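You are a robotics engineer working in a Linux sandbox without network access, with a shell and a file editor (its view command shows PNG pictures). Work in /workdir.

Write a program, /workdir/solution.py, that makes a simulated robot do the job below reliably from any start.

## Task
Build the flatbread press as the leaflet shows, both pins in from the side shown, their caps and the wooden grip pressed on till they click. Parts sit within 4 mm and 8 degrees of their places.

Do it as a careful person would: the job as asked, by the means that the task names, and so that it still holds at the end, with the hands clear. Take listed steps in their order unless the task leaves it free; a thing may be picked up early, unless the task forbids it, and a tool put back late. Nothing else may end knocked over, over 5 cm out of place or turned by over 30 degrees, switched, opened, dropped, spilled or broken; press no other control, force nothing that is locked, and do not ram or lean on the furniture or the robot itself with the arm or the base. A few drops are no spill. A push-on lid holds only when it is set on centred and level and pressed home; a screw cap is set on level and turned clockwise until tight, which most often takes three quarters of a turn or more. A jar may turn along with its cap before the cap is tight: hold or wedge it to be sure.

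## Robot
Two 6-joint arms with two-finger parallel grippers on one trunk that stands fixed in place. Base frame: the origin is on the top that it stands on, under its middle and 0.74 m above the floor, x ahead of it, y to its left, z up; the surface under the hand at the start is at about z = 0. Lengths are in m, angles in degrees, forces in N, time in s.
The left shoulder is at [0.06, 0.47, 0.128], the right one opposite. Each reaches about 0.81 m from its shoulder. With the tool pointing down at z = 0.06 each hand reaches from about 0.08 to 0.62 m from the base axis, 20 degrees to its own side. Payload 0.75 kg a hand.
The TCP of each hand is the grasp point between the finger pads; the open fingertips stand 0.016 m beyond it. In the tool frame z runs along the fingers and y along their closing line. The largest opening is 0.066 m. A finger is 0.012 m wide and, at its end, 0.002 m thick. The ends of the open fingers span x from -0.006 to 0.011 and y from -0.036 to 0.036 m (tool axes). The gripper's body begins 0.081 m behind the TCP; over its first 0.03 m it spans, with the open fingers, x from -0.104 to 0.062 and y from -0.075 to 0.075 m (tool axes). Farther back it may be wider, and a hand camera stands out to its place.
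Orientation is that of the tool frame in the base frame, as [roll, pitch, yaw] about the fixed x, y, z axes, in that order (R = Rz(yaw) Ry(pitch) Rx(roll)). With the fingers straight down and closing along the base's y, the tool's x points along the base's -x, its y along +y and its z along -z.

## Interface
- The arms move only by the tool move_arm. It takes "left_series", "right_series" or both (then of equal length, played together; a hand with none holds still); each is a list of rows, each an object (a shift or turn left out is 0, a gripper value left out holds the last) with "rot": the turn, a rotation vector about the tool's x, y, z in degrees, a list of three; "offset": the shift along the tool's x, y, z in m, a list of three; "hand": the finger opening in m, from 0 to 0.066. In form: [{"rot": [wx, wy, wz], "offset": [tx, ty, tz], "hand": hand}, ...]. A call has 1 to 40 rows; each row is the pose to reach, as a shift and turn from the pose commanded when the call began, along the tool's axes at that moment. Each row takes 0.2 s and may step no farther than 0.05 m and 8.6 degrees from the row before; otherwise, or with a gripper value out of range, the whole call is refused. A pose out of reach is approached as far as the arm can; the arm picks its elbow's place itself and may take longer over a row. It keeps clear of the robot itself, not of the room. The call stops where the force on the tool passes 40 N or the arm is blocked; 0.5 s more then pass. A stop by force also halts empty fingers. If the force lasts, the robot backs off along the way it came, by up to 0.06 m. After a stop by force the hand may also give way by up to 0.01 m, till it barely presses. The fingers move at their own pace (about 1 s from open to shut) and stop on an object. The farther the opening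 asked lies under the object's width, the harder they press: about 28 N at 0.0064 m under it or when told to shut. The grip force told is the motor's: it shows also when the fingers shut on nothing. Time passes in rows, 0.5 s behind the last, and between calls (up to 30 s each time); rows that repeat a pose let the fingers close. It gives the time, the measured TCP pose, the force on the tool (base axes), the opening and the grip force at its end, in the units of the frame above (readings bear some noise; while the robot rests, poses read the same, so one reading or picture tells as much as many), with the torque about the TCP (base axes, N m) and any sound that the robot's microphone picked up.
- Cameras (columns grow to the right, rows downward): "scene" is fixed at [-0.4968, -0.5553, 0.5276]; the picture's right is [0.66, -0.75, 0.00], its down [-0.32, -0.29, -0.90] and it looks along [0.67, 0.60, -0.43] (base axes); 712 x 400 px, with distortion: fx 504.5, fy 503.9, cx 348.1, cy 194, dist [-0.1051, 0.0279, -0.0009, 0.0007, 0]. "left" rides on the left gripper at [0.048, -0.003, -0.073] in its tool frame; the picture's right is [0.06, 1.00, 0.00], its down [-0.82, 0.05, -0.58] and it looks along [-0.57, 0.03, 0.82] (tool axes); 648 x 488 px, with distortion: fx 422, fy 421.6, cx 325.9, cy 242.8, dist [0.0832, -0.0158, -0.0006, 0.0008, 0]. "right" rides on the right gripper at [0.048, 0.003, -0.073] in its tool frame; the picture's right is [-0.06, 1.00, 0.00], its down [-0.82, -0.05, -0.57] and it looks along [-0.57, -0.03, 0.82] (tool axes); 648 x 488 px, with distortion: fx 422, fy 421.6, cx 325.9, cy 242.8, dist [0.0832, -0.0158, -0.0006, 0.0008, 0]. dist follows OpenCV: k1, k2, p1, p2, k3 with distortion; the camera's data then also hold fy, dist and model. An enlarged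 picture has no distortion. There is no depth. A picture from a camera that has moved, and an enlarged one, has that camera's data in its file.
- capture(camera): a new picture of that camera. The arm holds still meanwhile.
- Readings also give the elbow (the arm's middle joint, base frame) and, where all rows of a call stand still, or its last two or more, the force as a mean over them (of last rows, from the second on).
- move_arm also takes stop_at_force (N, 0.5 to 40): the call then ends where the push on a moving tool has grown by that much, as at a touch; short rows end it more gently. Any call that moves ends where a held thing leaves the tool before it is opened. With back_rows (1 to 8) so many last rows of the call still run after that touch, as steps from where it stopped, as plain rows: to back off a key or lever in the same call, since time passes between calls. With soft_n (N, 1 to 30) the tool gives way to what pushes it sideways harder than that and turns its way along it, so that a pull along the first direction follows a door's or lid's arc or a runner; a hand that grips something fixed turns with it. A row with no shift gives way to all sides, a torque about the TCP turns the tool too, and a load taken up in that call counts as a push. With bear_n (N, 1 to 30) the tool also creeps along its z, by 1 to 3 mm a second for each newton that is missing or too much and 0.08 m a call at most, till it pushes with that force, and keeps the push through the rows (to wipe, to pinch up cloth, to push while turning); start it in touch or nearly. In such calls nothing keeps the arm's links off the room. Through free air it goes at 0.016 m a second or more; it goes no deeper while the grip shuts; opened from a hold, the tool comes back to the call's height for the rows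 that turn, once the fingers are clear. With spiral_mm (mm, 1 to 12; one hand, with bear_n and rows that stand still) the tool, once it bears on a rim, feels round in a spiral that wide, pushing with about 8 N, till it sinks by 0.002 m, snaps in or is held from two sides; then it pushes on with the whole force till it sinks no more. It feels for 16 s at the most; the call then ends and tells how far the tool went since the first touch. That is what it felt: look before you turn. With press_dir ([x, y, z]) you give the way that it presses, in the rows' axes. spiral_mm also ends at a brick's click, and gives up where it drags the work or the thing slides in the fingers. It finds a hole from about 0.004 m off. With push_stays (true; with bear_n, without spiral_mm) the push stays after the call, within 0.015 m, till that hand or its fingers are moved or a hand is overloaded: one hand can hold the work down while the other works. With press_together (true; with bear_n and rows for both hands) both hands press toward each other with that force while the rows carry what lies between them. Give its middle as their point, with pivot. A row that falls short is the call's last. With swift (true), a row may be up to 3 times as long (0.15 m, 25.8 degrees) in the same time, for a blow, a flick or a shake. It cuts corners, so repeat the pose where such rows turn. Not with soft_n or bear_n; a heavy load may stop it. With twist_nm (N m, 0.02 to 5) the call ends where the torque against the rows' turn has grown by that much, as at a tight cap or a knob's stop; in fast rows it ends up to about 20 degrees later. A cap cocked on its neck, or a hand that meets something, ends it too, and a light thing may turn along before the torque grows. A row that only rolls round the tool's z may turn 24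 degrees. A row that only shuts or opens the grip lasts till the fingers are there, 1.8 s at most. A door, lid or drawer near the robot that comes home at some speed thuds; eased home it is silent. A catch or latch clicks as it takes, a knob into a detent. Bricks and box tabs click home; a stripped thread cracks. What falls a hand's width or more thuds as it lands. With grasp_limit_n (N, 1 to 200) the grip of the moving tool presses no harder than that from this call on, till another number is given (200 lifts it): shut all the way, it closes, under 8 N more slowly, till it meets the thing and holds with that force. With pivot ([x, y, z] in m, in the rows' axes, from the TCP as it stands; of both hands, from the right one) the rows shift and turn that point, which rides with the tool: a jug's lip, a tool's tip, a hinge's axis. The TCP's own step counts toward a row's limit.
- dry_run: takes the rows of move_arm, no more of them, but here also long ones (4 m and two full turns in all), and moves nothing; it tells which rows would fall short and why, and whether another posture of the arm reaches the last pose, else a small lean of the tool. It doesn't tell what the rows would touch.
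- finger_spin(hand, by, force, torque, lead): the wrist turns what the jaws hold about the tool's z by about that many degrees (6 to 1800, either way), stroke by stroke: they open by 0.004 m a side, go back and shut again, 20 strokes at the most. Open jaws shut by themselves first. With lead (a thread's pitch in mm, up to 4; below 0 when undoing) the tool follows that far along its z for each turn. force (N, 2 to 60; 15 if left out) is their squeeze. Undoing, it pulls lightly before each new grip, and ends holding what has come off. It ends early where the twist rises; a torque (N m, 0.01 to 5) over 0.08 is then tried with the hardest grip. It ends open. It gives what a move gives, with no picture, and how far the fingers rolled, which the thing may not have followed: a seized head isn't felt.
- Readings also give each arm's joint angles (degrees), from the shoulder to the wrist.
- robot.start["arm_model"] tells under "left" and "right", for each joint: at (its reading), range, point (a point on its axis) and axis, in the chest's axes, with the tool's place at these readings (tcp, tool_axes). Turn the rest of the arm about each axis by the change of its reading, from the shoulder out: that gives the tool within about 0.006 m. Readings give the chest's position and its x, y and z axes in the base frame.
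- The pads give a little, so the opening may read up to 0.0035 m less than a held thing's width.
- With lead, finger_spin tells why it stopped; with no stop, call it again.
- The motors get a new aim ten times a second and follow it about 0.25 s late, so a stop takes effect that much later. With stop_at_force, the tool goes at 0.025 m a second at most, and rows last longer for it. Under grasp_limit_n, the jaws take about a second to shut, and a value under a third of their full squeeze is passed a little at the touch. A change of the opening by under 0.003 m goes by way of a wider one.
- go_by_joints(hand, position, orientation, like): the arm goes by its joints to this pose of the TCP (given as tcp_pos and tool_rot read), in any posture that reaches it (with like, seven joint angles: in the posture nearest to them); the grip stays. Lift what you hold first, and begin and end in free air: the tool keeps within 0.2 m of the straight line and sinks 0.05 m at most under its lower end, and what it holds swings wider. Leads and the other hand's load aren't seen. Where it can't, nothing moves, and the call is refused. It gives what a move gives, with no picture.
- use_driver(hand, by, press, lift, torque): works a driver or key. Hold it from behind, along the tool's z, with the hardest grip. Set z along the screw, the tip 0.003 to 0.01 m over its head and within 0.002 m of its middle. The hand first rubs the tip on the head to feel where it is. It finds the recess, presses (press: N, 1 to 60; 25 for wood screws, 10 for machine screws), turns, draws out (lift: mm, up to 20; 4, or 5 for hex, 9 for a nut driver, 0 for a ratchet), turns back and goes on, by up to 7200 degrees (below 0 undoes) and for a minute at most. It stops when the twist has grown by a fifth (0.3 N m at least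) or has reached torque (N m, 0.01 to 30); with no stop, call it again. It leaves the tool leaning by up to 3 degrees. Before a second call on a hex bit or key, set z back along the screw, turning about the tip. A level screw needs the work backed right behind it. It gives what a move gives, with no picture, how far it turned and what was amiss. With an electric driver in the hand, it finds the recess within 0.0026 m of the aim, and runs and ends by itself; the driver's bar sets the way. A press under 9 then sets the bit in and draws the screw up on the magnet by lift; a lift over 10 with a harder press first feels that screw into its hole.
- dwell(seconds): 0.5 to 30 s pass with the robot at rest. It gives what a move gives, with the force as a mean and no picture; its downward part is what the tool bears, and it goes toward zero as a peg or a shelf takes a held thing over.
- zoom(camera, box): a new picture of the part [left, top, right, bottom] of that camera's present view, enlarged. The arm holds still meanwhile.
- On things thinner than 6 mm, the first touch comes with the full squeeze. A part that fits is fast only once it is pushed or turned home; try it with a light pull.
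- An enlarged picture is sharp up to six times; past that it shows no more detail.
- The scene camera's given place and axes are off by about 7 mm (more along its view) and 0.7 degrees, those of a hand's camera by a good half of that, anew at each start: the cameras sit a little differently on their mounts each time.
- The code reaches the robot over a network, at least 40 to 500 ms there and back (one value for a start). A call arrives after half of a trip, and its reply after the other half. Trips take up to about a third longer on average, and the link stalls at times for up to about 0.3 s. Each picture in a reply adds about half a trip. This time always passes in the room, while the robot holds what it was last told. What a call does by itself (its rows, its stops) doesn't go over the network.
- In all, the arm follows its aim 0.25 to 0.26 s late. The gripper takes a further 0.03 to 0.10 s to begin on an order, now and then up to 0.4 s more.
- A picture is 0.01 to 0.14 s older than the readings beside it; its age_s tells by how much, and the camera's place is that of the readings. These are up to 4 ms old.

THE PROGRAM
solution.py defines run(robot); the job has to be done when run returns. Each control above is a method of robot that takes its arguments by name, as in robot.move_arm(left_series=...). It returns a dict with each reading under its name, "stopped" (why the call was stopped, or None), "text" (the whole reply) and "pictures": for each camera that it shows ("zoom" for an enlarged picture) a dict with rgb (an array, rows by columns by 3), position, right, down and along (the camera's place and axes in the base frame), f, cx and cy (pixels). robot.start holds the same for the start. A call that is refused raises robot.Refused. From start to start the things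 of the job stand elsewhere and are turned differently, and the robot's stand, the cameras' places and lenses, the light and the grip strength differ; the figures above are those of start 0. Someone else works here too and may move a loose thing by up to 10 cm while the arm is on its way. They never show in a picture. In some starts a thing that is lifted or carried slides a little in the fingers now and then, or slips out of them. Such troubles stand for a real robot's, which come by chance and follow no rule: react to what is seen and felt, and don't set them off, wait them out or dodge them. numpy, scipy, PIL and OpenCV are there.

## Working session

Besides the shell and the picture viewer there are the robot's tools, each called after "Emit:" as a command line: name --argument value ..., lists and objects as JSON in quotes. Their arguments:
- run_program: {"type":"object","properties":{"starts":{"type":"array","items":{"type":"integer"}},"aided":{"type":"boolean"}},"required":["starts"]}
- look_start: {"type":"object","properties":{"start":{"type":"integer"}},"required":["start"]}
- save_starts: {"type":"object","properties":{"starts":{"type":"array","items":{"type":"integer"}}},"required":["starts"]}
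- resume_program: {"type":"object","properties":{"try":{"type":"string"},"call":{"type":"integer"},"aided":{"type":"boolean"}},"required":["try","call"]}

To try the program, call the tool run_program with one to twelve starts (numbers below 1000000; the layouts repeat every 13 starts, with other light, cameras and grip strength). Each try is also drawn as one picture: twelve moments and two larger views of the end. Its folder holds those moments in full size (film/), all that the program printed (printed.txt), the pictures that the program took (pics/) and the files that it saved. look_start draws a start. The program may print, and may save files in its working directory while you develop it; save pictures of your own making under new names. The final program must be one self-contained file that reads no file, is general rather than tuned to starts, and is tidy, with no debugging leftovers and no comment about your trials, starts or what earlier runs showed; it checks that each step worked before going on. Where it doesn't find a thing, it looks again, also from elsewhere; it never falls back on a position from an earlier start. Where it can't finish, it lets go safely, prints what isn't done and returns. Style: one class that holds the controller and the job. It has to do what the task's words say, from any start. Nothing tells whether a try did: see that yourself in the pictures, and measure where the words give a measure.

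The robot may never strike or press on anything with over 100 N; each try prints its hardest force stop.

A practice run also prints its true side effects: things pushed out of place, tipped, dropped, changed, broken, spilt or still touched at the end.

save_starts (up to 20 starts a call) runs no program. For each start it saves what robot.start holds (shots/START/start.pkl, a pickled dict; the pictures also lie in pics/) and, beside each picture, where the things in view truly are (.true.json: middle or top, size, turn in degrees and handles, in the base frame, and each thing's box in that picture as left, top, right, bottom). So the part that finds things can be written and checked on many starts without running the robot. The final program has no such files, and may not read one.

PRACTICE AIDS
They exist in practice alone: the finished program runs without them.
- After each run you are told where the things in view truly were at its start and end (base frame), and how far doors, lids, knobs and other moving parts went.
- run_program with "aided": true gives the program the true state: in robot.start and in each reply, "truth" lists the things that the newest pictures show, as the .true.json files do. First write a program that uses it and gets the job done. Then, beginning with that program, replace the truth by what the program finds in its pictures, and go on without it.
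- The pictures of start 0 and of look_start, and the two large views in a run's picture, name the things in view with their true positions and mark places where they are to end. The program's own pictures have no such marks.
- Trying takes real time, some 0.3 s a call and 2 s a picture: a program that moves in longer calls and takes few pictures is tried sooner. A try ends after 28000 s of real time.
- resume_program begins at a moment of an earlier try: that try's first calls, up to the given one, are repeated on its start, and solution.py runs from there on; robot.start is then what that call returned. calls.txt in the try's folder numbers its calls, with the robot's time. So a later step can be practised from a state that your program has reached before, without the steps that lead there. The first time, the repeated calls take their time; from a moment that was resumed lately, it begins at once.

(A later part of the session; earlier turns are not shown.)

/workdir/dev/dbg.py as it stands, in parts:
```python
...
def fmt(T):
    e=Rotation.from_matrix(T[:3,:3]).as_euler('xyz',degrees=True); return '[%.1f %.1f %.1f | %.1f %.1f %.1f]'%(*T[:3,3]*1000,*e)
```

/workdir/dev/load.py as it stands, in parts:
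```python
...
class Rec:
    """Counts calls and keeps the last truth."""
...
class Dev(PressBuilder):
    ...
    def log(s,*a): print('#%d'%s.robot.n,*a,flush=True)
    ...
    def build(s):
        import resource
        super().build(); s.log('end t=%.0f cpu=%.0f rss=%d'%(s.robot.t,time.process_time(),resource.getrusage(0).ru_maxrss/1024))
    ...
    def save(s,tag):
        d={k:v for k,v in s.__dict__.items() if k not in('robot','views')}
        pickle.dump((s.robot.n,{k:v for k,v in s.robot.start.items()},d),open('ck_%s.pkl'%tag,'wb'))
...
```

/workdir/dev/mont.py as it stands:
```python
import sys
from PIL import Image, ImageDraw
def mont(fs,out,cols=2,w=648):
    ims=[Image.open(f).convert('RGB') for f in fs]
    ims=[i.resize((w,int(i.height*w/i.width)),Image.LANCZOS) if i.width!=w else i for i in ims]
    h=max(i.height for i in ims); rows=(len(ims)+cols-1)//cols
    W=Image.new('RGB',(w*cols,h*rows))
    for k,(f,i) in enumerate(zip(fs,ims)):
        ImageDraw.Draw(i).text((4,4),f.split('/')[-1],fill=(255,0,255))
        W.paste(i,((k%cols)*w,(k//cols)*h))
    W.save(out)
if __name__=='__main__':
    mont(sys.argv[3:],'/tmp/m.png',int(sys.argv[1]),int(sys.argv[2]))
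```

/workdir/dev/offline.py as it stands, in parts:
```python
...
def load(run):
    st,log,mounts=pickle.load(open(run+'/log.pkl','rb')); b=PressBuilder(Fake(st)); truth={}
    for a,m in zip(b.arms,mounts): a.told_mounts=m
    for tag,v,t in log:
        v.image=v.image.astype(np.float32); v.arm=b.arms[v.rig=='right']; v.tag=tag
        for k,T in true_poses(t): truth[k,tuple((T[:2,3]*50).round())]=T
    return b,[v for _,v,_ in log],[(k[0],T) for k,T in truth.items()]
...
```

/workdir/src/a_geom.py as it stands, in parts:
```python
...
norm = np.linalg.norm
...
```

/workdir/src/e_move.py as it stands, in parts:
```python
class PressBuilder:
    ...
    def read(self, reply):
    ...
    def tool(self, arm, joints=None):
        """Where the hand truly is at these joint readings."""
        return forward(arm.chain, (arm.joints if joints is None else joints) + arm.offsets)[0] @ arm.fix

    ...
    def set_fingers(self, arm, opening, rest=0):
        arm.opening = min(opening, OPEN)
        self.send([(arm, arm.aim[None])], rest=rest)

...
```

View /workdir/runs/044_start54/film.png

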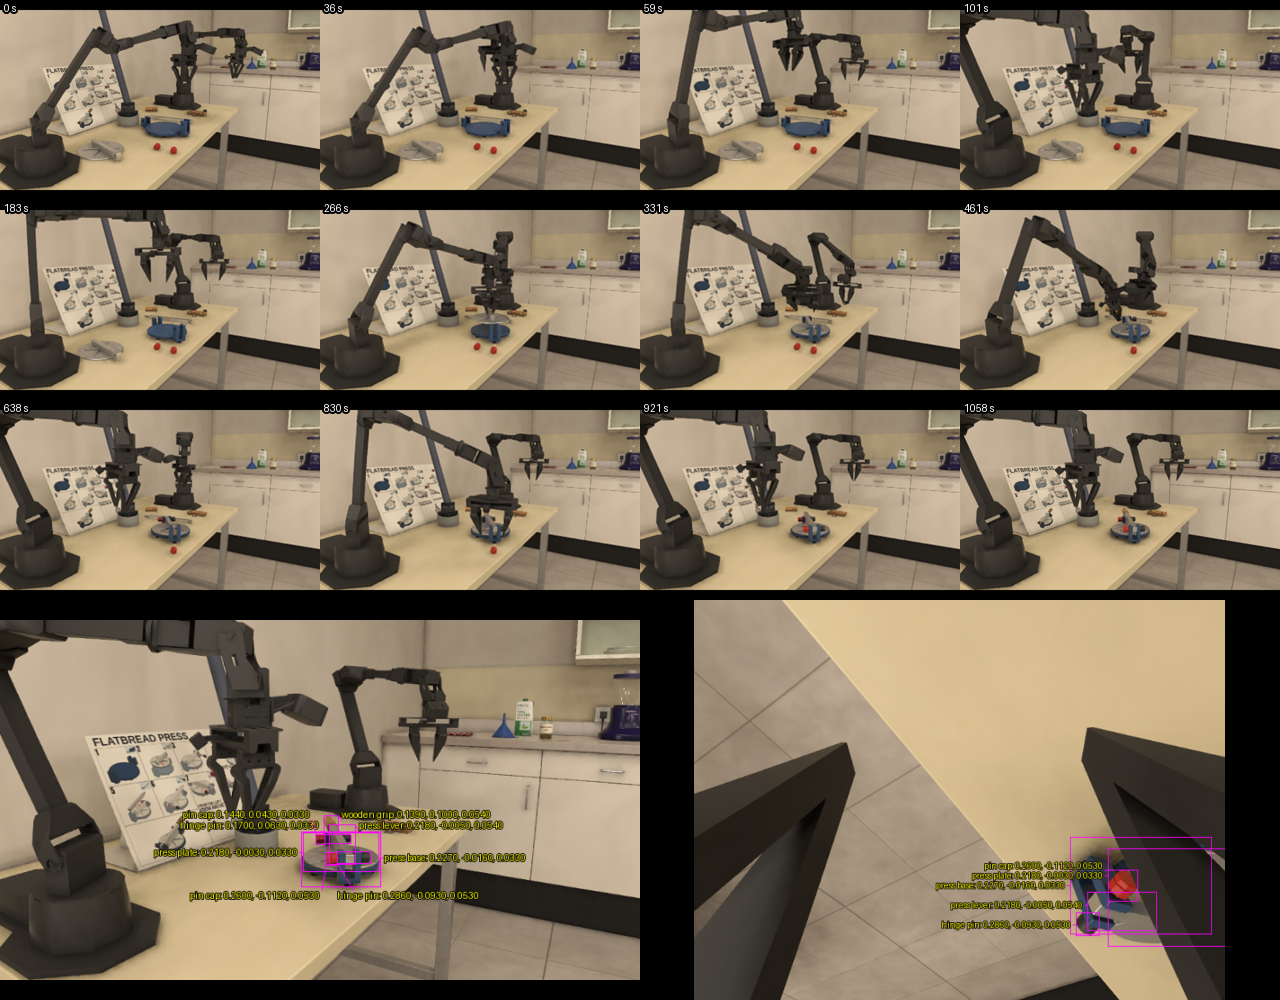

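```bash
cd /workdir; cat > dev/measure.py <<'EOF'
"""Reads lines 'start: base x y yaw; plate x y z yaw; ...' and prints each part's offset from its seat (mm, deg)."""
import sys,re,numpy as np
SEAT={'plate':[(15.4,0,33)],'lever':[(15.6,0,54.1)],'pin':[(96.8,-0.9,34.7),(-96.8,-0.9,54.1)],'cap':[(96.8,33.6,34.7),(-96.8,33.6,54.1)],'grip':[(146.6,0,54.1)]}
for line in sys.stdin:
    if not line.strip(): continue
    tag,rest=line.split(':',1); items=[(m[0],np.array([float(v) for v in m[1].split(',')])*1000,float(m[2])) for m in re.findall(r'(base|plate|lever|pin|cap|grip) \[([^\]]*)\] (-?\d+)',rest)]
    _,c,yaw=items[0]; a=np.radians(yaw+90); R=np.array([[np.cos(a),-np.sin(a),0],[np.sin(a),np.cos(a),0],[0,0,1]]); out=[]; worst=0; wa=0
    for n,p,y in items[1:]:
        l=R.T@(p-c*(1,1,0)); e=min((l-np.array(s) for s in SEAT[n]),key=np.linalg.norm); d=(y-yaw-(90 if n in('pin','cap') else 0)+90)%180-90
        out.append('%s(%.0f,%.0f,%.0f)'%(n,*e)); worst=max(worst,np.linalg.norm(e)); wa=max(wa,abs(d))
    print(tag,len(items),'worst %.1f mm %.0f deg '%(worst,wa),' '.join(out))
EOF
cat > runs/044_truth.txt <<'EOF'
52: base [0.246,0.051,0.033] 168; plate [0.243,0.036,0.033] 169; lever [0.243,0.036,0.054] 168; pin [0.265,0.146,0.053] -102; pin [0.225,-0.043,0.033] 78; grip [0.216,-0.092,0.054] 168; cap [0.257,-0.049,0.033] 78; cap [0.297,0.14,0.053] -102
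53: base [0.238,0.03,0.033] -27; plate [0.244,0.044,0.033] -27; lever [0.245,0.044,0.054] -27; pin [0.282,0.116,0.033] 63; pin [0.195,-0.057,0.053] 63; grip [0.305,0.161,0.054] -27; cap [0.166,-0.042,0.053] 63; cap [0.253,0.131,0.033] -117
54: base [0.227,-0.016,0.033] 37; plate [0.218,-0.003,0.033] 38; lever [0.218,-0.005,0.054] 37; pin [0.17,0.063,0.033] 127; pin [0.286,-0.093,0.053] 127; grip [0.139,0.1,0.054] 37; cap [0.144,0.043,0.033] 127; cap [0.26,-0.112,0.053] 127
55: base [0.191,-0.023,0.033] -96; plate [0.207,-0.026,0.033] -95; lever [0.206,-0.024,0.054] -96; pin [0.095,-0.015,0.053] -6; pin [0.287,-0.034,0.033] -7; grip [0.337,-0.038,0.054] -96; cap [0.291,-0.001,0.033] -7; cap [0.098,0.018,0.053] -6
56: base [0.216,0.085,0.033] -165; plate [0.22,0.07,0.033] -164; lever [0.22,0.071,0.054] -165; pin [0.189,0.178,0.053] -75; pin [0.24,-0.008,0.033] -75; grip [0.255,-0.056,0.054] -165; cap [0.272,0.0,0.033] -75; cap [0.221,0.187,0.053] -75
57: base [0.202,0.001,0.033] 173; plate [0.199,-0.014,0.033] 174; lever [0.201,-0.014,0.054] 173; pin [0.214,0.098,0.053] -97; pin [0.189,-0.094,0.033] -98; grip [0.184,-0.144,0.054] 173; cap [0.221,-0.099,0.033] 82; cap [0.246,0.093,0.053] -97
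58: base [0.237,0.063,0.033] 139; plate [0.227,0.051,0.033] 140; lever [0.226,0.051,0.054] 140; pin [0.173,-0.009,0.033] 51; pin [0.298,0.137,0.053] 49; grip [0.141,-0.049,0.054] 140; cap [0.323,0.116,0.053] -131; cap [0.198,-0.03,0.033] -129
59: base [0.241,0.075,0.033] -155; plate [0.248,0.061,0.033] -155; lever [0.247,0.062,0.054] -155; pin [0.199,0.162,0.053] -65; pin [0.28,-0.013,0.033] -65; grip [0.303,-0.057,0.054] -155; cap [0.229,0.176,0.053] -65; cap [0.309,0.001,0.033] 115
60: base [0.231,0.059,0.033] 136; plate [0.22,0.048,0.033] 136; lever [0.22,0.048,0.054] 136; pin [0.162,-0.009,0.033] 47; pin [0.298,0.129,0.053] -134; grip [0.129,-0.046,0.054] 136; cap [0.186,-0.031,0.033] -133; cap [0.321,0.106,0.053] -134
61: base [0.271,0.044,0.033] -140; plate [0.281,0.033,0.033] -140; lever [0.281,0.033,0.054] -140; pin [0.208,0.118,0.053] -50; pin [0.331,-0.031,0.033] -51; grip [0.365,-0.068,0.054] -140; cap [0.357,-0.01,0.033] -51; cap [0.233,0.139,0.053] -50
62: base [0.243,-0.045,0.033] 25; plate [0.237,-0.031,0.033] 25; lever [0.237,-0.032,0.054] 25; pin [0.204,0.042,0.033] 115; pin [0.286,-0.132,0.053] 115; grip [0.181,0.087,0.054] 25; cap [0.174,0.029,0.033] 115; cap [0.256,-0.146,0.053] 115
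63: base [0.188,0.054,0.033] 0; plate [0.189,0.07,0.033] 1; lever [0.187,0.071,0.054] 0; pin [0.189,0.151,0.033] 89; pin [0.19,-0.042,0.053] 90; grip [0.186,0.202,0.054] 0; cap [0.156,0.151,0.033] 89; cap [0.157,-0.042,0.053] 90
EOF
python3 dev/measure.py < runs/044_truth.txt; for s in 52 53 54 55 56 57 58 59 60 61 62 63; do ls runs/044_start$s/pics/*.png | tail -1; done > /tmp/last.txt; python3 dev/mont.py 4 400 $(cat /tmp/last.txt)
```

```text
52 8 worst 3.0 mm 1 deg  plate(-0,0,0) lever(-0,0,-0) pin(-0,-0,-1) pin(-0,-0,-2) grip(-0,0,-0) cap(-1,-2,-2) cap(-1,-2,-1)
53 8 worst 2.4 mm 0 deg  plate(-0,1,0) lever(0,0,-0) pin(-0,1,-2) pin(-0,-0,-1) grip(1,-0,-0) cap(-0,-2,-1) cap(0,-1,-2)
54 8 worst 3.3 mm 1 deg  plate(0,-1,0) lever(-1,1,-0) pin(1,-1,-2) pin(-0,0,-1) grip(-1,0,-0) cap(0,-3,-2) cap(0,-2,-1)
55 8 worst 2.8 mm 1 deg  plate(1,-1,0) lever(-1,1,-0) pin(0,-1,-1) pin(-0,-0,-2) grip(0,0,-0) cap(0,-1,-2) cap(0,-3,-1)
56 8 worst 2.6 mm 1 deg  plate(0,-0,0) lever(-1,0,-0) pin(-0,-1,-1) pin(-1,0,-2) grip(-0,1,-0) cap(-0,-2,-2) cap(-0,-2,-1)
57 8 worst 3.1 mm 1 deg  plate(-0,-1,0) lever(-1,1,-0) pin(-1,1,-1) pin(-1,-0,-2) grip(-0,-0,-0) cap(0,-3,-2) cap(0,-1,-1)
58 8 worst 3.7 mm 2 deg  plate(0,0,0) lever(1,-0,-0) pin(-0,-0,-2) pin(1,-2,-1) grip(1,1,-0) cap(0,-3,-1) cap(-1,-2,-2)
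59 8 worst 3.8 mm 0 deg  plate(0,0,0) lever(-1,-0,-0) pin(0,-0,-1) pin(-1,-1,-2) grip(-1,0,-0) cap(0,-2,-1) cap(-1,-3,-2)
60 8 worst 3.9 mm 1 deg  plate(0,-0,0) lever(-0,-0,-0) pin(0,-1,-2) pin(-0,0,-1) grip(-0,-0,-0) cap(-1,-3,-2) cap(0,-2,-1)
61 8 worst 3.0 mm 1 deg  plate(-1,1,0) lever(-1,1,-0) pin(-0,0,-1) pin(-1,-1,-2) grip(-0,0,-0) cap(-0,-2,-2) cap(-0,-2,-1)
62 8 worst 2.9 mm 0 deg  plate(-0,-0,0) lever(-1,-0,-0) pin(-1,-1,-2) pin(-0,-1,-1) grip(-1,0,-0) cap(-1,-2,-2) cap(-0,-3,-1)
63 8 worst 2.9 mm 1 deg  plate(1,-1,0) lever(1,1,-0) pin(0,-0,-2) pin(1,-1,-1) grip(1,2,-0) cap(0,-2,-2) cap(1,-3,-1)
```

View /tmp/m.png

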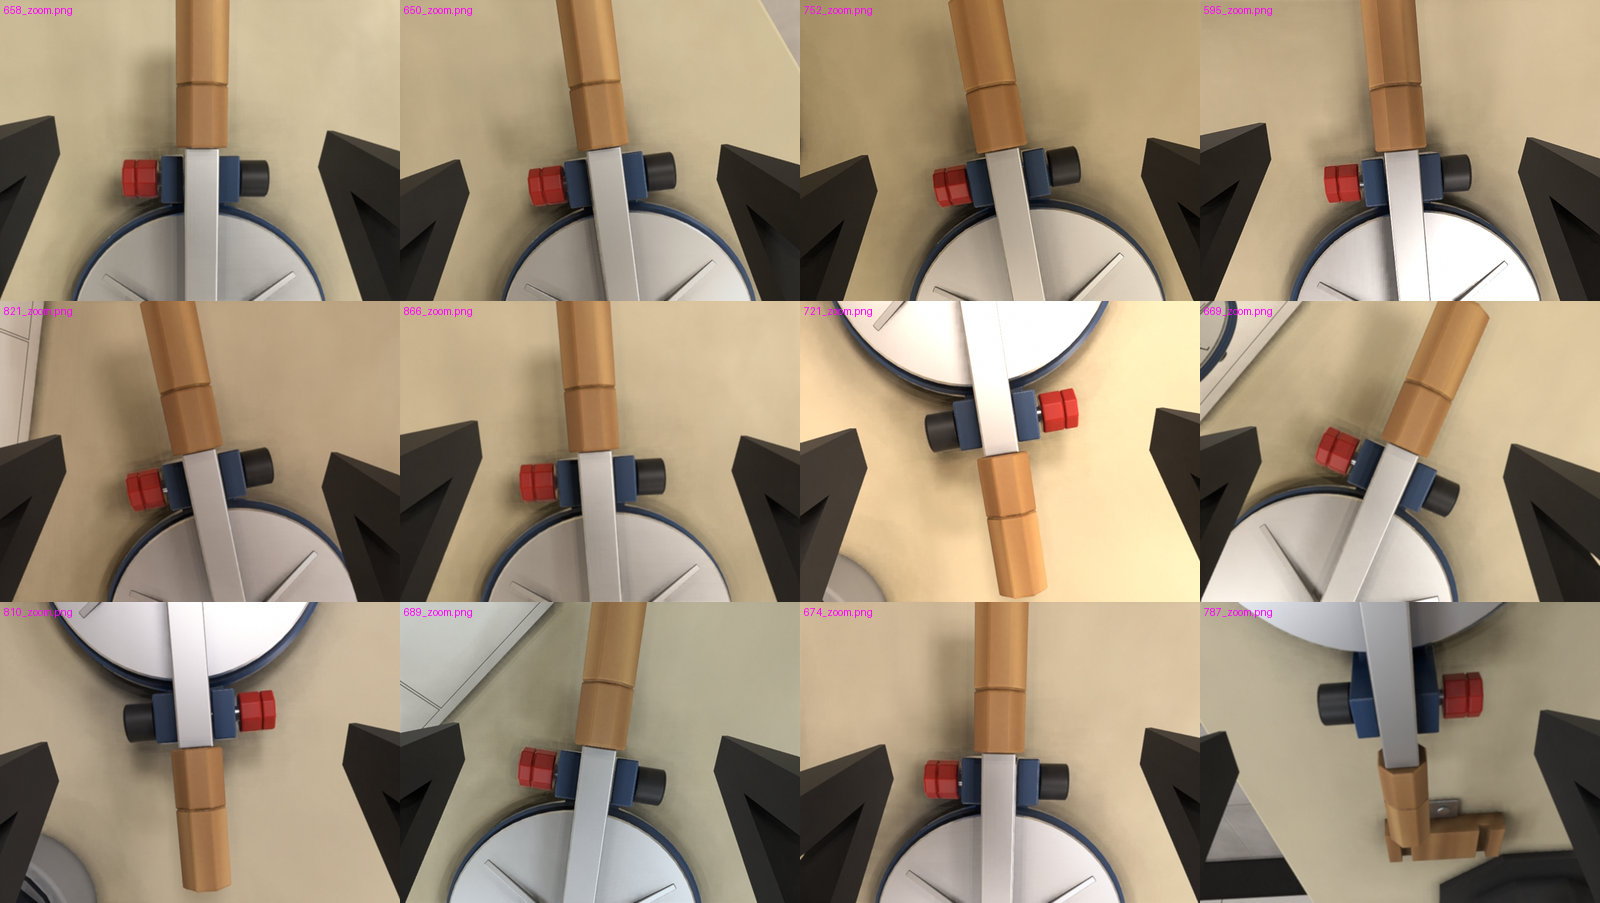

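```bash
cd /workdir; grep -H -B3 "held thing left" runs/0[2-4]*/printed.txt | cut -c1-190 | head -70; echo; grep -H "slipped" runs/0[2-4]*/printed.txt | cut -c1-150
```

```text
runs/032_start26/printed.txt-#596 TRUTH cap off 25 {'centre': [0.241, -0.051, 0.035], 'size': [0.021, 0.021, 0.018], 'yaw': -117.0, 'tilt': 90, 'foot_top_z': [0.021, 0.048]}
runs/032_start26/printed.txt-Trouble: the plate isn't seen where it should be.
runs/032_start26/printed.txt-#597 LET GO ['plate', None]
runs/032_start26/printed.txt:   #601 stopped: stopped in row 5 (left hand): the held thing left the tool; the commanded pose is now the measured one
--
runs/032_start26/printed.txt-#662 TRUTH cap off 45 {'centre': [0.245, -0.015, 0.035], 'size': [0.021, 0.021, 0.018], 'yaw': -122.0, 'tilt': 90, 'foot_top_z': [0.02, 0.049]}
runs/032_start26/printed.txt-Trouble: the base isn't seen where it should be.
runs/032_start26/printed.txt-#663 LET GO ['plate', None]
runs/032_start26/printed.txt:   #667 stopped: stopped in row 6 (left hand): the held thing left the tool; the commanded pose is now the measured one
--
runs/032_start26/printed.txt-#740 TRUTH cap off 90 {'centre': [0.263, 0.033, 0.034], 'size': [0.021, 0.021, 0.018], 'yaw': -125.0, 'tilt': 90, 'foot_top_z': [0.02, 0.048]}
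runs/032_start26/printed.txt-Trouble: the base isn't seen where it should be.
runs/032_start26/printed.txt-#741 LET GO ['plate', None]
runs/032_start26/printed.txt:   #744 stopped: stopped in row 7 (left hand): the held thing left the tool; the commanded pose is now the measured one
--
runs/032_start33/printed.txt-#356 take right lever True 15.5 [-98.5 -0.1 30.7 | -179.8 10.0 0.1]
runs/032_start33/printed.txt-Trouble: the lever slipped out of the fingers.
runs/032_start33/printed.txt-#357 LET GO [None, None]
runs/032_start33/printed.txt:   #358 stopped: stopped in row 1 (right hand): the held thing left the tool; the commanded pose is now the measured one
--
runs/032_start35/printed.txt-#134  -> True [254.8 28.5 -0.2 | -0.5 0.0 4.6]
runs/032_start35/printed.txt-#134 drag [254.8 28.5 -0.2 | -0.5 0.0 4.6] [(1, 0, -56)]
runs/032_start35/printed.txt-#151 take left base True 40.1 [99.4 -0.5 42.2 | 179.2 0.7 180.0]
runs/032_start35/printed.txt:   #152 stopped: stopped in row 23 (left hand): the held thing left the tool; the commanded pose is now the measured one
--
runs/032_start35/printed.txt-#163  -> True [232.4 30.7 0.2 | -0.1 -0.1 7.4]
runs/032_start35/printed.txt-#163 drag [232.4 30.7 0.2 | -0.1 -0.1 7.4] [(1, 0, -28), (1, -10, 0)]
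runs/032_start35/printed.txt-#174 take left base True 39.9 [100.4 -0.6 43.2 | 179.2 0.4 179.9]
runs/032_start35/printed.txt:   #175 stopped: stopped in row 18 (left hand): the held thing left the tool; the commanded pose is now the measured one
--
runs/032_start36/printed.txt-#174 take left low pin True 18.3 [0.8 -0.0 8.4 | -179.1 -9.8 179.8]
runs/032_start36/printed.txt-Trouble: the low pin slipped out of the fingers.
runs/032_start36/printed.txt-#175 LET GO [None, None]
runs/032_start36/printed.txt:   #176 stopped: stopped in row 2 (left hand): the held thing left the tool; the commanded pose is now the measured one
--
runs/032_start36/printed.txt-#379 take left lever True 15.4 [-100.3 -0.0 12.1 | -179.5 0.0 0.0]
runs/032_start36/printed.txt-Trouble: the lever slipped out of the fingers.
runs/032_start36/printed.txt-#380 LET GO [None, None]
runs/032_start36/printed.txt:   #381 stopped: stopped in row 1 (left hand): the held thing left the tool; the commanded pose is now the measured one
--
runs/041_start43/printed.txt-#173 == mount low pin t=327 cpu=78
runs/041_start43/printed.txt- lw 24#179 grasp low pin [128.0 -302.7 16.5 | 0.0 -0.0 89.3] [-1.3 0.0 9.8 | 180.0 10.0 180.0] margin 22
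runs/041_start43/printed.txt-#192 take right low pin True 18.7 m=0.87 [-0.1 0.0 9.3 | 179.2 -8.7 -180.0]
runs/041_start43/printed.txt:   #198 stopped: stopped in row 11 (right hand): the held thing left the tool; the commanded pose is now the measured one
--
runs/041_start44/printed.txt-#106  -> True [226.4 91.7 1.3 | 0.3 -0.8 -122.7]
runs/041_start44/printed.txt-#106 drag [226.4 91.7 1.3 | 0.3 -0.8 -122.7] [(1, 0, 70), (1, 20, 0), (1, 0, 28)]
runs/041_start44/printed.txt-#115 take right base True 39.9 m=0.91 [-93.0 -0.7 42.3 | -179.8 0.3 0.4]
runs/041_start44/printed.txt:   #120 stopped: stopped in row 11 (right hand): the held thing left the tool; the commanded pose is now the measured one
--
runs/041_start46/printed.txt-#212 take right low pin True 18.5 m=0.85 [0.2 -0.0 9.8 | 179.5 -10.2 -179.3]
runs/041_start46/printed.txt-Trouble: the low pin slipped out of the fingers.
runs/041_start46/printed.txt-#213 LET GO [None, None]
runs/041_start46/printed.txt:   #214 stopped: stopped in row 2 (right hand): the held thing left the tool; the commanded pose is now the measured one

runs/032_start26/printed.txt:Trouble: the plate slipped out of the fingers.
runs/032_start26/printed.txt:Trouble: the plate slipped out of the fingers.
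runs/032_start26/printed.txt:Trouble: the plate slipped out of the fingers.
runs/032_start33/printed.txt:Trouble: the lever slipped out of the fingers.
runs/032_start36/printed.txt:Trouble: the low pin slipped out of the fingers.
runs/032_start36/printed.txt:Trouble: the lever slipped out of the fingers.
runs/041_start43/printed.txt:Trouble: the low pin slipped out of the fingers.
runs/041_start46/printed.txt:Trouble: the low pin slipped out of the fingers.
```

```bash
cd /workdir; grep -H "Trouble" runs/0[3-4]*/printed.txt | sed 's/runs.//; s/.printed.txt//' | sort | uniq -c | cut -c1-150; for s in 52 54 57; do echo $s; awk '{print $1,$2,$4}' runs/044_start$s/calls.txt | awk '$3=="capture"||$3=="zoom"' | wc -l; done
```

```text
      2 032_start26:Trouble: the base isn't seen where it should be.
      2 032_start26:Trouble: the low cap is not found.
      1 032_start26:Trouble: the low cap isn't in its seat.
      1 032_start26:Trouble: the plate isn't in its seat.
      1 032_start26:Trouble: the plate isn't seen where it should be.
      3 032_start26:Trouble: the plate slipped out of the fingers.
      1 032_start28:Trouble: the high pin can't be made out.
      4 032_start28:Trouble: the high pin can't be picked up.
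      1 032_start28:Trouble: the high pin doesn't go in.
      4 032_start28:Trouble: the high pin is not found.
     10 032_start29:Trouble: the high pin is not found.
      8 032_start30:Trouble: the plate can't be made out.
      1 032_start30:Trouble: the plate isn't in its seat.
      1 032_start30:Trouble: the right hand can't reach where it has to go.
      1 032_start31:Trouble: the base isn't seen where it should be.
      1 032_start31:Trouble: the high pin doesn't go in.
      1 032_start31:Trouble: the low pin doesn't go in.
      1 032_start31:Trouble: the plate isn't in its seat.
      1 032_start32:Trouble: the high pin is not found.
      4 032_start32:Trouble: the high pin lies where it can't be taken.
      4 032_start32:Trouble: the plate is not found.
      1 032_start32:Trouble: the plate isn't in its seat.
      1 032_start33:Trouble: the lever slipped out of the fingers.
      1 032_start33:Trouble: the plate isn't in its seat.
      8 032_start33:Trouble: the right hand can't reach where it has to go.
      1 032_start34:Trouble: the high pin can't be picked up.
      8 032_start34:Trouble: the low pin is not found.
      1 032_start34:Trouble: the low pin isn't in its seat.
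      7 032_start35:Trouble: the base can't be made out.
      1 032_start35:Trouble: the high cap doesn't go in.
      1 032_start35:Trouble: the plate can't be made out.
      1 032_start35:Trouble: the plate isn't in its seat.
      1 032_start36:Trouble: the lever slipped out of the fingers.
      1 032_start36:Trouble: the low pin slipped out of the fingers.
      7 032_start37:Trouble: the low pin can't be picked up.
      2 032_start37:Trouble: the plate is not found.
      1 032_start37:Trouble: the right hand can't reach where it has to go.
     11 036_start38:Trouble: the high pin lies where it can't be taken.
      1 036_start39:Trouble: the right arm finds no clear way.
      1 041_start41:Trouble: the low pin doesn't go in.
      1 041_start42:Trouble: the high cap doesn't snap on.
     10 041_start43:Trouble: the high cap can't be made out.
      1 041_start43:Trouble: the low pin slipped out of the fingers.
      1 041_start46:Trouble: the low pin slipped out of the fingers.
      1 041_start47:Trouble: the grip can't be picked up.
      1 044_start52:Trouble: the right arm finds no clear way.
      1 044_start54:Trouble: the lever isn't seen where it should be.
      1 044_start57:Trouble: the low cap doesn't snap on.
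52
206
54
232
57
234
```

```bash
cd /workdir; awk '/#19[0-9]|#2[0-5][0-9]/' runs/041_start43/printed.txt | cut -c1-220; echo; awk '/#35[0-9]|#3[67][0-9]/' runs/032_start33/printed.txt | cut -c1-220 | head; echo;  awk '/#37[0-9]|#3[89][0-9]/' runs/032_start36/printed.txt | cut -c1-220 | head; sed -n '192,200p' runs/041_start43/calls.txt; ls runs/041_start48/*.pkl runs/041_start40/*.pkl
```

```text
#192 take right low pin True 18.7 m=0.87 [-0.1 0.0 9.3 | 179.2 -8.7 -180.0]
   #198 stopped: stopped in row 11 (right hand): the held thing left the tool; the commanded pose is now the measured one
#198 LET GO [None, None]
#200 SEARCH low pin [ 0.15  -0.133  0.   ]
#203 TRUTH pin off 143 {'centre': [0.161, -0.169, 0.008], 'size': [0.02, 0.02, 0.07], 'yaw': -131.0, 'tilt': 96, 'foot_top_z': [-0.01, 0.026]}
#203  found low pin [148.9 -148.1 9.8 | -0.5 8.4 -44.3]
#203 review
#207 judge plate 0.88(246) [0.7 0.2 0.1] 
#208 == mount low pin t=400 cpu=96
#211 grasp low pin [148.4 -148.5 11.7 | 0.0 6.1 -44.0] 0 margin 0
#211 grasp low pin [148.4 -148.5 11.7 | 0.0 6.1 -44.0] [0.0 3.5 20.4 | -180.0 0.0 -90.0] margin 7
#223 take right low pin True 15.2 m=0.73 [3.6 -0.1 21.1 | -180.0 0.3 -89.7]
#224 PUT DOWN low pin
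#239  at [127.4 -302.7 18.6 | 0.3 1.2 89.7]
 lw 24#246 grasp low pin [127.8 -303.2 16.1 | -0.0 1.3 89.4] [-1.3 0.0 9.8 | 180.0 10.0 180.0] margin 22
#258 take right low pin True 18.7 m=0.89 [0.8 0.0 9.6 | 179.3 -9.2 -179.9]

#356 take right lever True 15.5 [-98.5 -0.1 30.7 | -179.8 10.0 0.1]
#357 LET GO [None, None]
   #358 stopped: stopped in row 1 (right hand): the held thing left the tool; the commanded pose is now the measured one
#361 SEARCH lever [ 0.201 -0.081  0.   ]
#364 TRUTH lever off 1000 {'centre': [0.215, -0.08, 0.008], 'size': [0.016, 0.016, 0.246], 'yaw': -91.0, 'tilt': 90, 'foot_top_z': [0.0, 0.016]}
#364  found lever [95.5 -80.5 8.0 | 0.0 0.1 -1.3]
#364 review
#369 judge low cap 0.92(177) [ 1.   0.2 -0.1] low pin 0.83(101) [-0.5 -0.4 -0.7] plate 1.00(226) [0.4 0.9 0.2] 
#370 == mount lever t=699 cpu=143

#371 state base [234.0 -19.0 0.7 | 0.2 0.6 143.5] low pin [-0.9 0.8 -0.6 | 0.0 -0.1 0.5] low cap [1.9 -0.8 -0.9 | 33.2 -0.3 0.9]
#371 == mount lever t=559 cpu=160
#379 take left lever True 15.4 [-100.3 -0.0 12.1 | -179.5 0.0 0.0]
#380 LET GO [None, None]
   #381 stopped: stopped in row 1 (left hand): the held thing left the tool; the commanded pose is now the measured one
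#384 SEARCH lever [0.165 0.136 0.   ]
#387 TRUTH lever off 1000 {'centre': [0.16, 0.139, 0.008], 'size': [0.016, 0.016, 0.246], 'yaw': 103.0, 'tilt': 90, 'foot_top_z': [0.0, 0.016]}
#387  found lever [267.9 165.7 7.9 | 0.0 -0.0 -166.5]
#387 review
#392 judge low cap 0.94(147) [ 1.5  0.2 -0.3] low pin 0.87(105) [-0.4 -0.3 -1.1] plate 0.99(228) [ 0.4 -0.4  0.2] 
192 349.6 s move_arm
193 351.4 s move_arm
194 354.9 s move_arm
195 356.2 s move_arm
196 356.4 s zoom
197 356.9 s dry_run
198 359.7 s move_arm
199 362.9 s move_arm
200 365.9 s move_arm
runs/041_start40/ck_grip_479.pkl
runs/041_start40/ck_high_cap_410.pkl
runs/041_start40/ck_high_pin_336.pkl
runs/041_start40/ck_lever_276.pkl
runs/041_start40/ck_low_cap_202.pkl
runs/041_start40/ck_low_pin_127.pkl
runs/041_start40/ck_plate_58.pkl
runs/041_start40/ck_site.pkl
runs/041_start40/ck_survey.pkl
runs/041_start48/ck_grip_530.pkl
runs/041_start48/ck_high_cap_457.pkl
runs/041_start48/ck_high_pin_376.pkl
runs/041_start48/ck_lever_296.pkl
runs/041_start48/ck_low_cap_225.pkl
runs/041_start48/ck_low_pin_148.pkl
runs/041_start48/ck_plate_88.pkl
runs/041_start48/ck_site.pkl
runs/041_start48/ck_survey.pkl
```

```bash
cd /workdir; cat >> dev/load.py <<'EOF'
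class Drop(Dev):
    """Lets parts go on their way, to practise the recovery."""
    def __init__(s,robot,plan):
        super().__init__(robot); s.plan=dict(plan); s.carrying=False; s.said=[]
    def insert(s,*a):
        s.carrying=True
        try: super().insert(*a)
        finally: s.carrying=False
    def line_up(s,*a): s.carrying=False; return super().line_up(*a)
    def follow(s,arm,path,pace=30,rest=0):
        if s.carrying and arm.load in s.plan and len(path)>10:
            k=max(1,int(s.plan.pop(arm.load)*len(path))); super().follow(arm,path[:k],pace,0)
            s.log('DROP',arm.load,fmt(s.tool(arm)@arm.hold)); s.set_fingers(arm,arm.width+10); s.set_fingers(arm,0); return False
        return super().follow(arm,path,pace,rest)
    def let_go(s):
        s.save('letgo_%d'%s.robot.n); super().let_go()
    def tries(s,*steps):
        try:
            for step in steps: step()
        except (RuntimeError,np.linalg.LinAlgError,s.robot.Refused) as t:
            s.log('Trouble:',t); s.mishaps+=1; s.said.append(str(t))
            if s.said[-2:]==[str(t)]*2: s.log('GIVE UP'); return True
            return False
        return True
EOF
cat > solution.py <<'EOF'
exec(open('/workdir/dev/load.py').read())
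def run(robot):
    rng=np.random.default_rng(int(abs(sum(robot.start['left_contact_force']))*1000)+int(robot.start['pictures']['left']['rgb'][::7,::7].sum()))
    names=rng.choice(['plate','low pin','low cap','lever','high pin','high cap','grip'],3,replace=False,p=np.array([1.2,.6,1.2,1,.6,1.2,1.6])/7.4)
    plan={str(n):round(float(rng.uniform(0,0.8)),2) for n in names}; print('PLAN',plan)
    Drop(Rec(robot),plan).build()
    print('.\n'*600)
EOF
```

```text
(no output)
```

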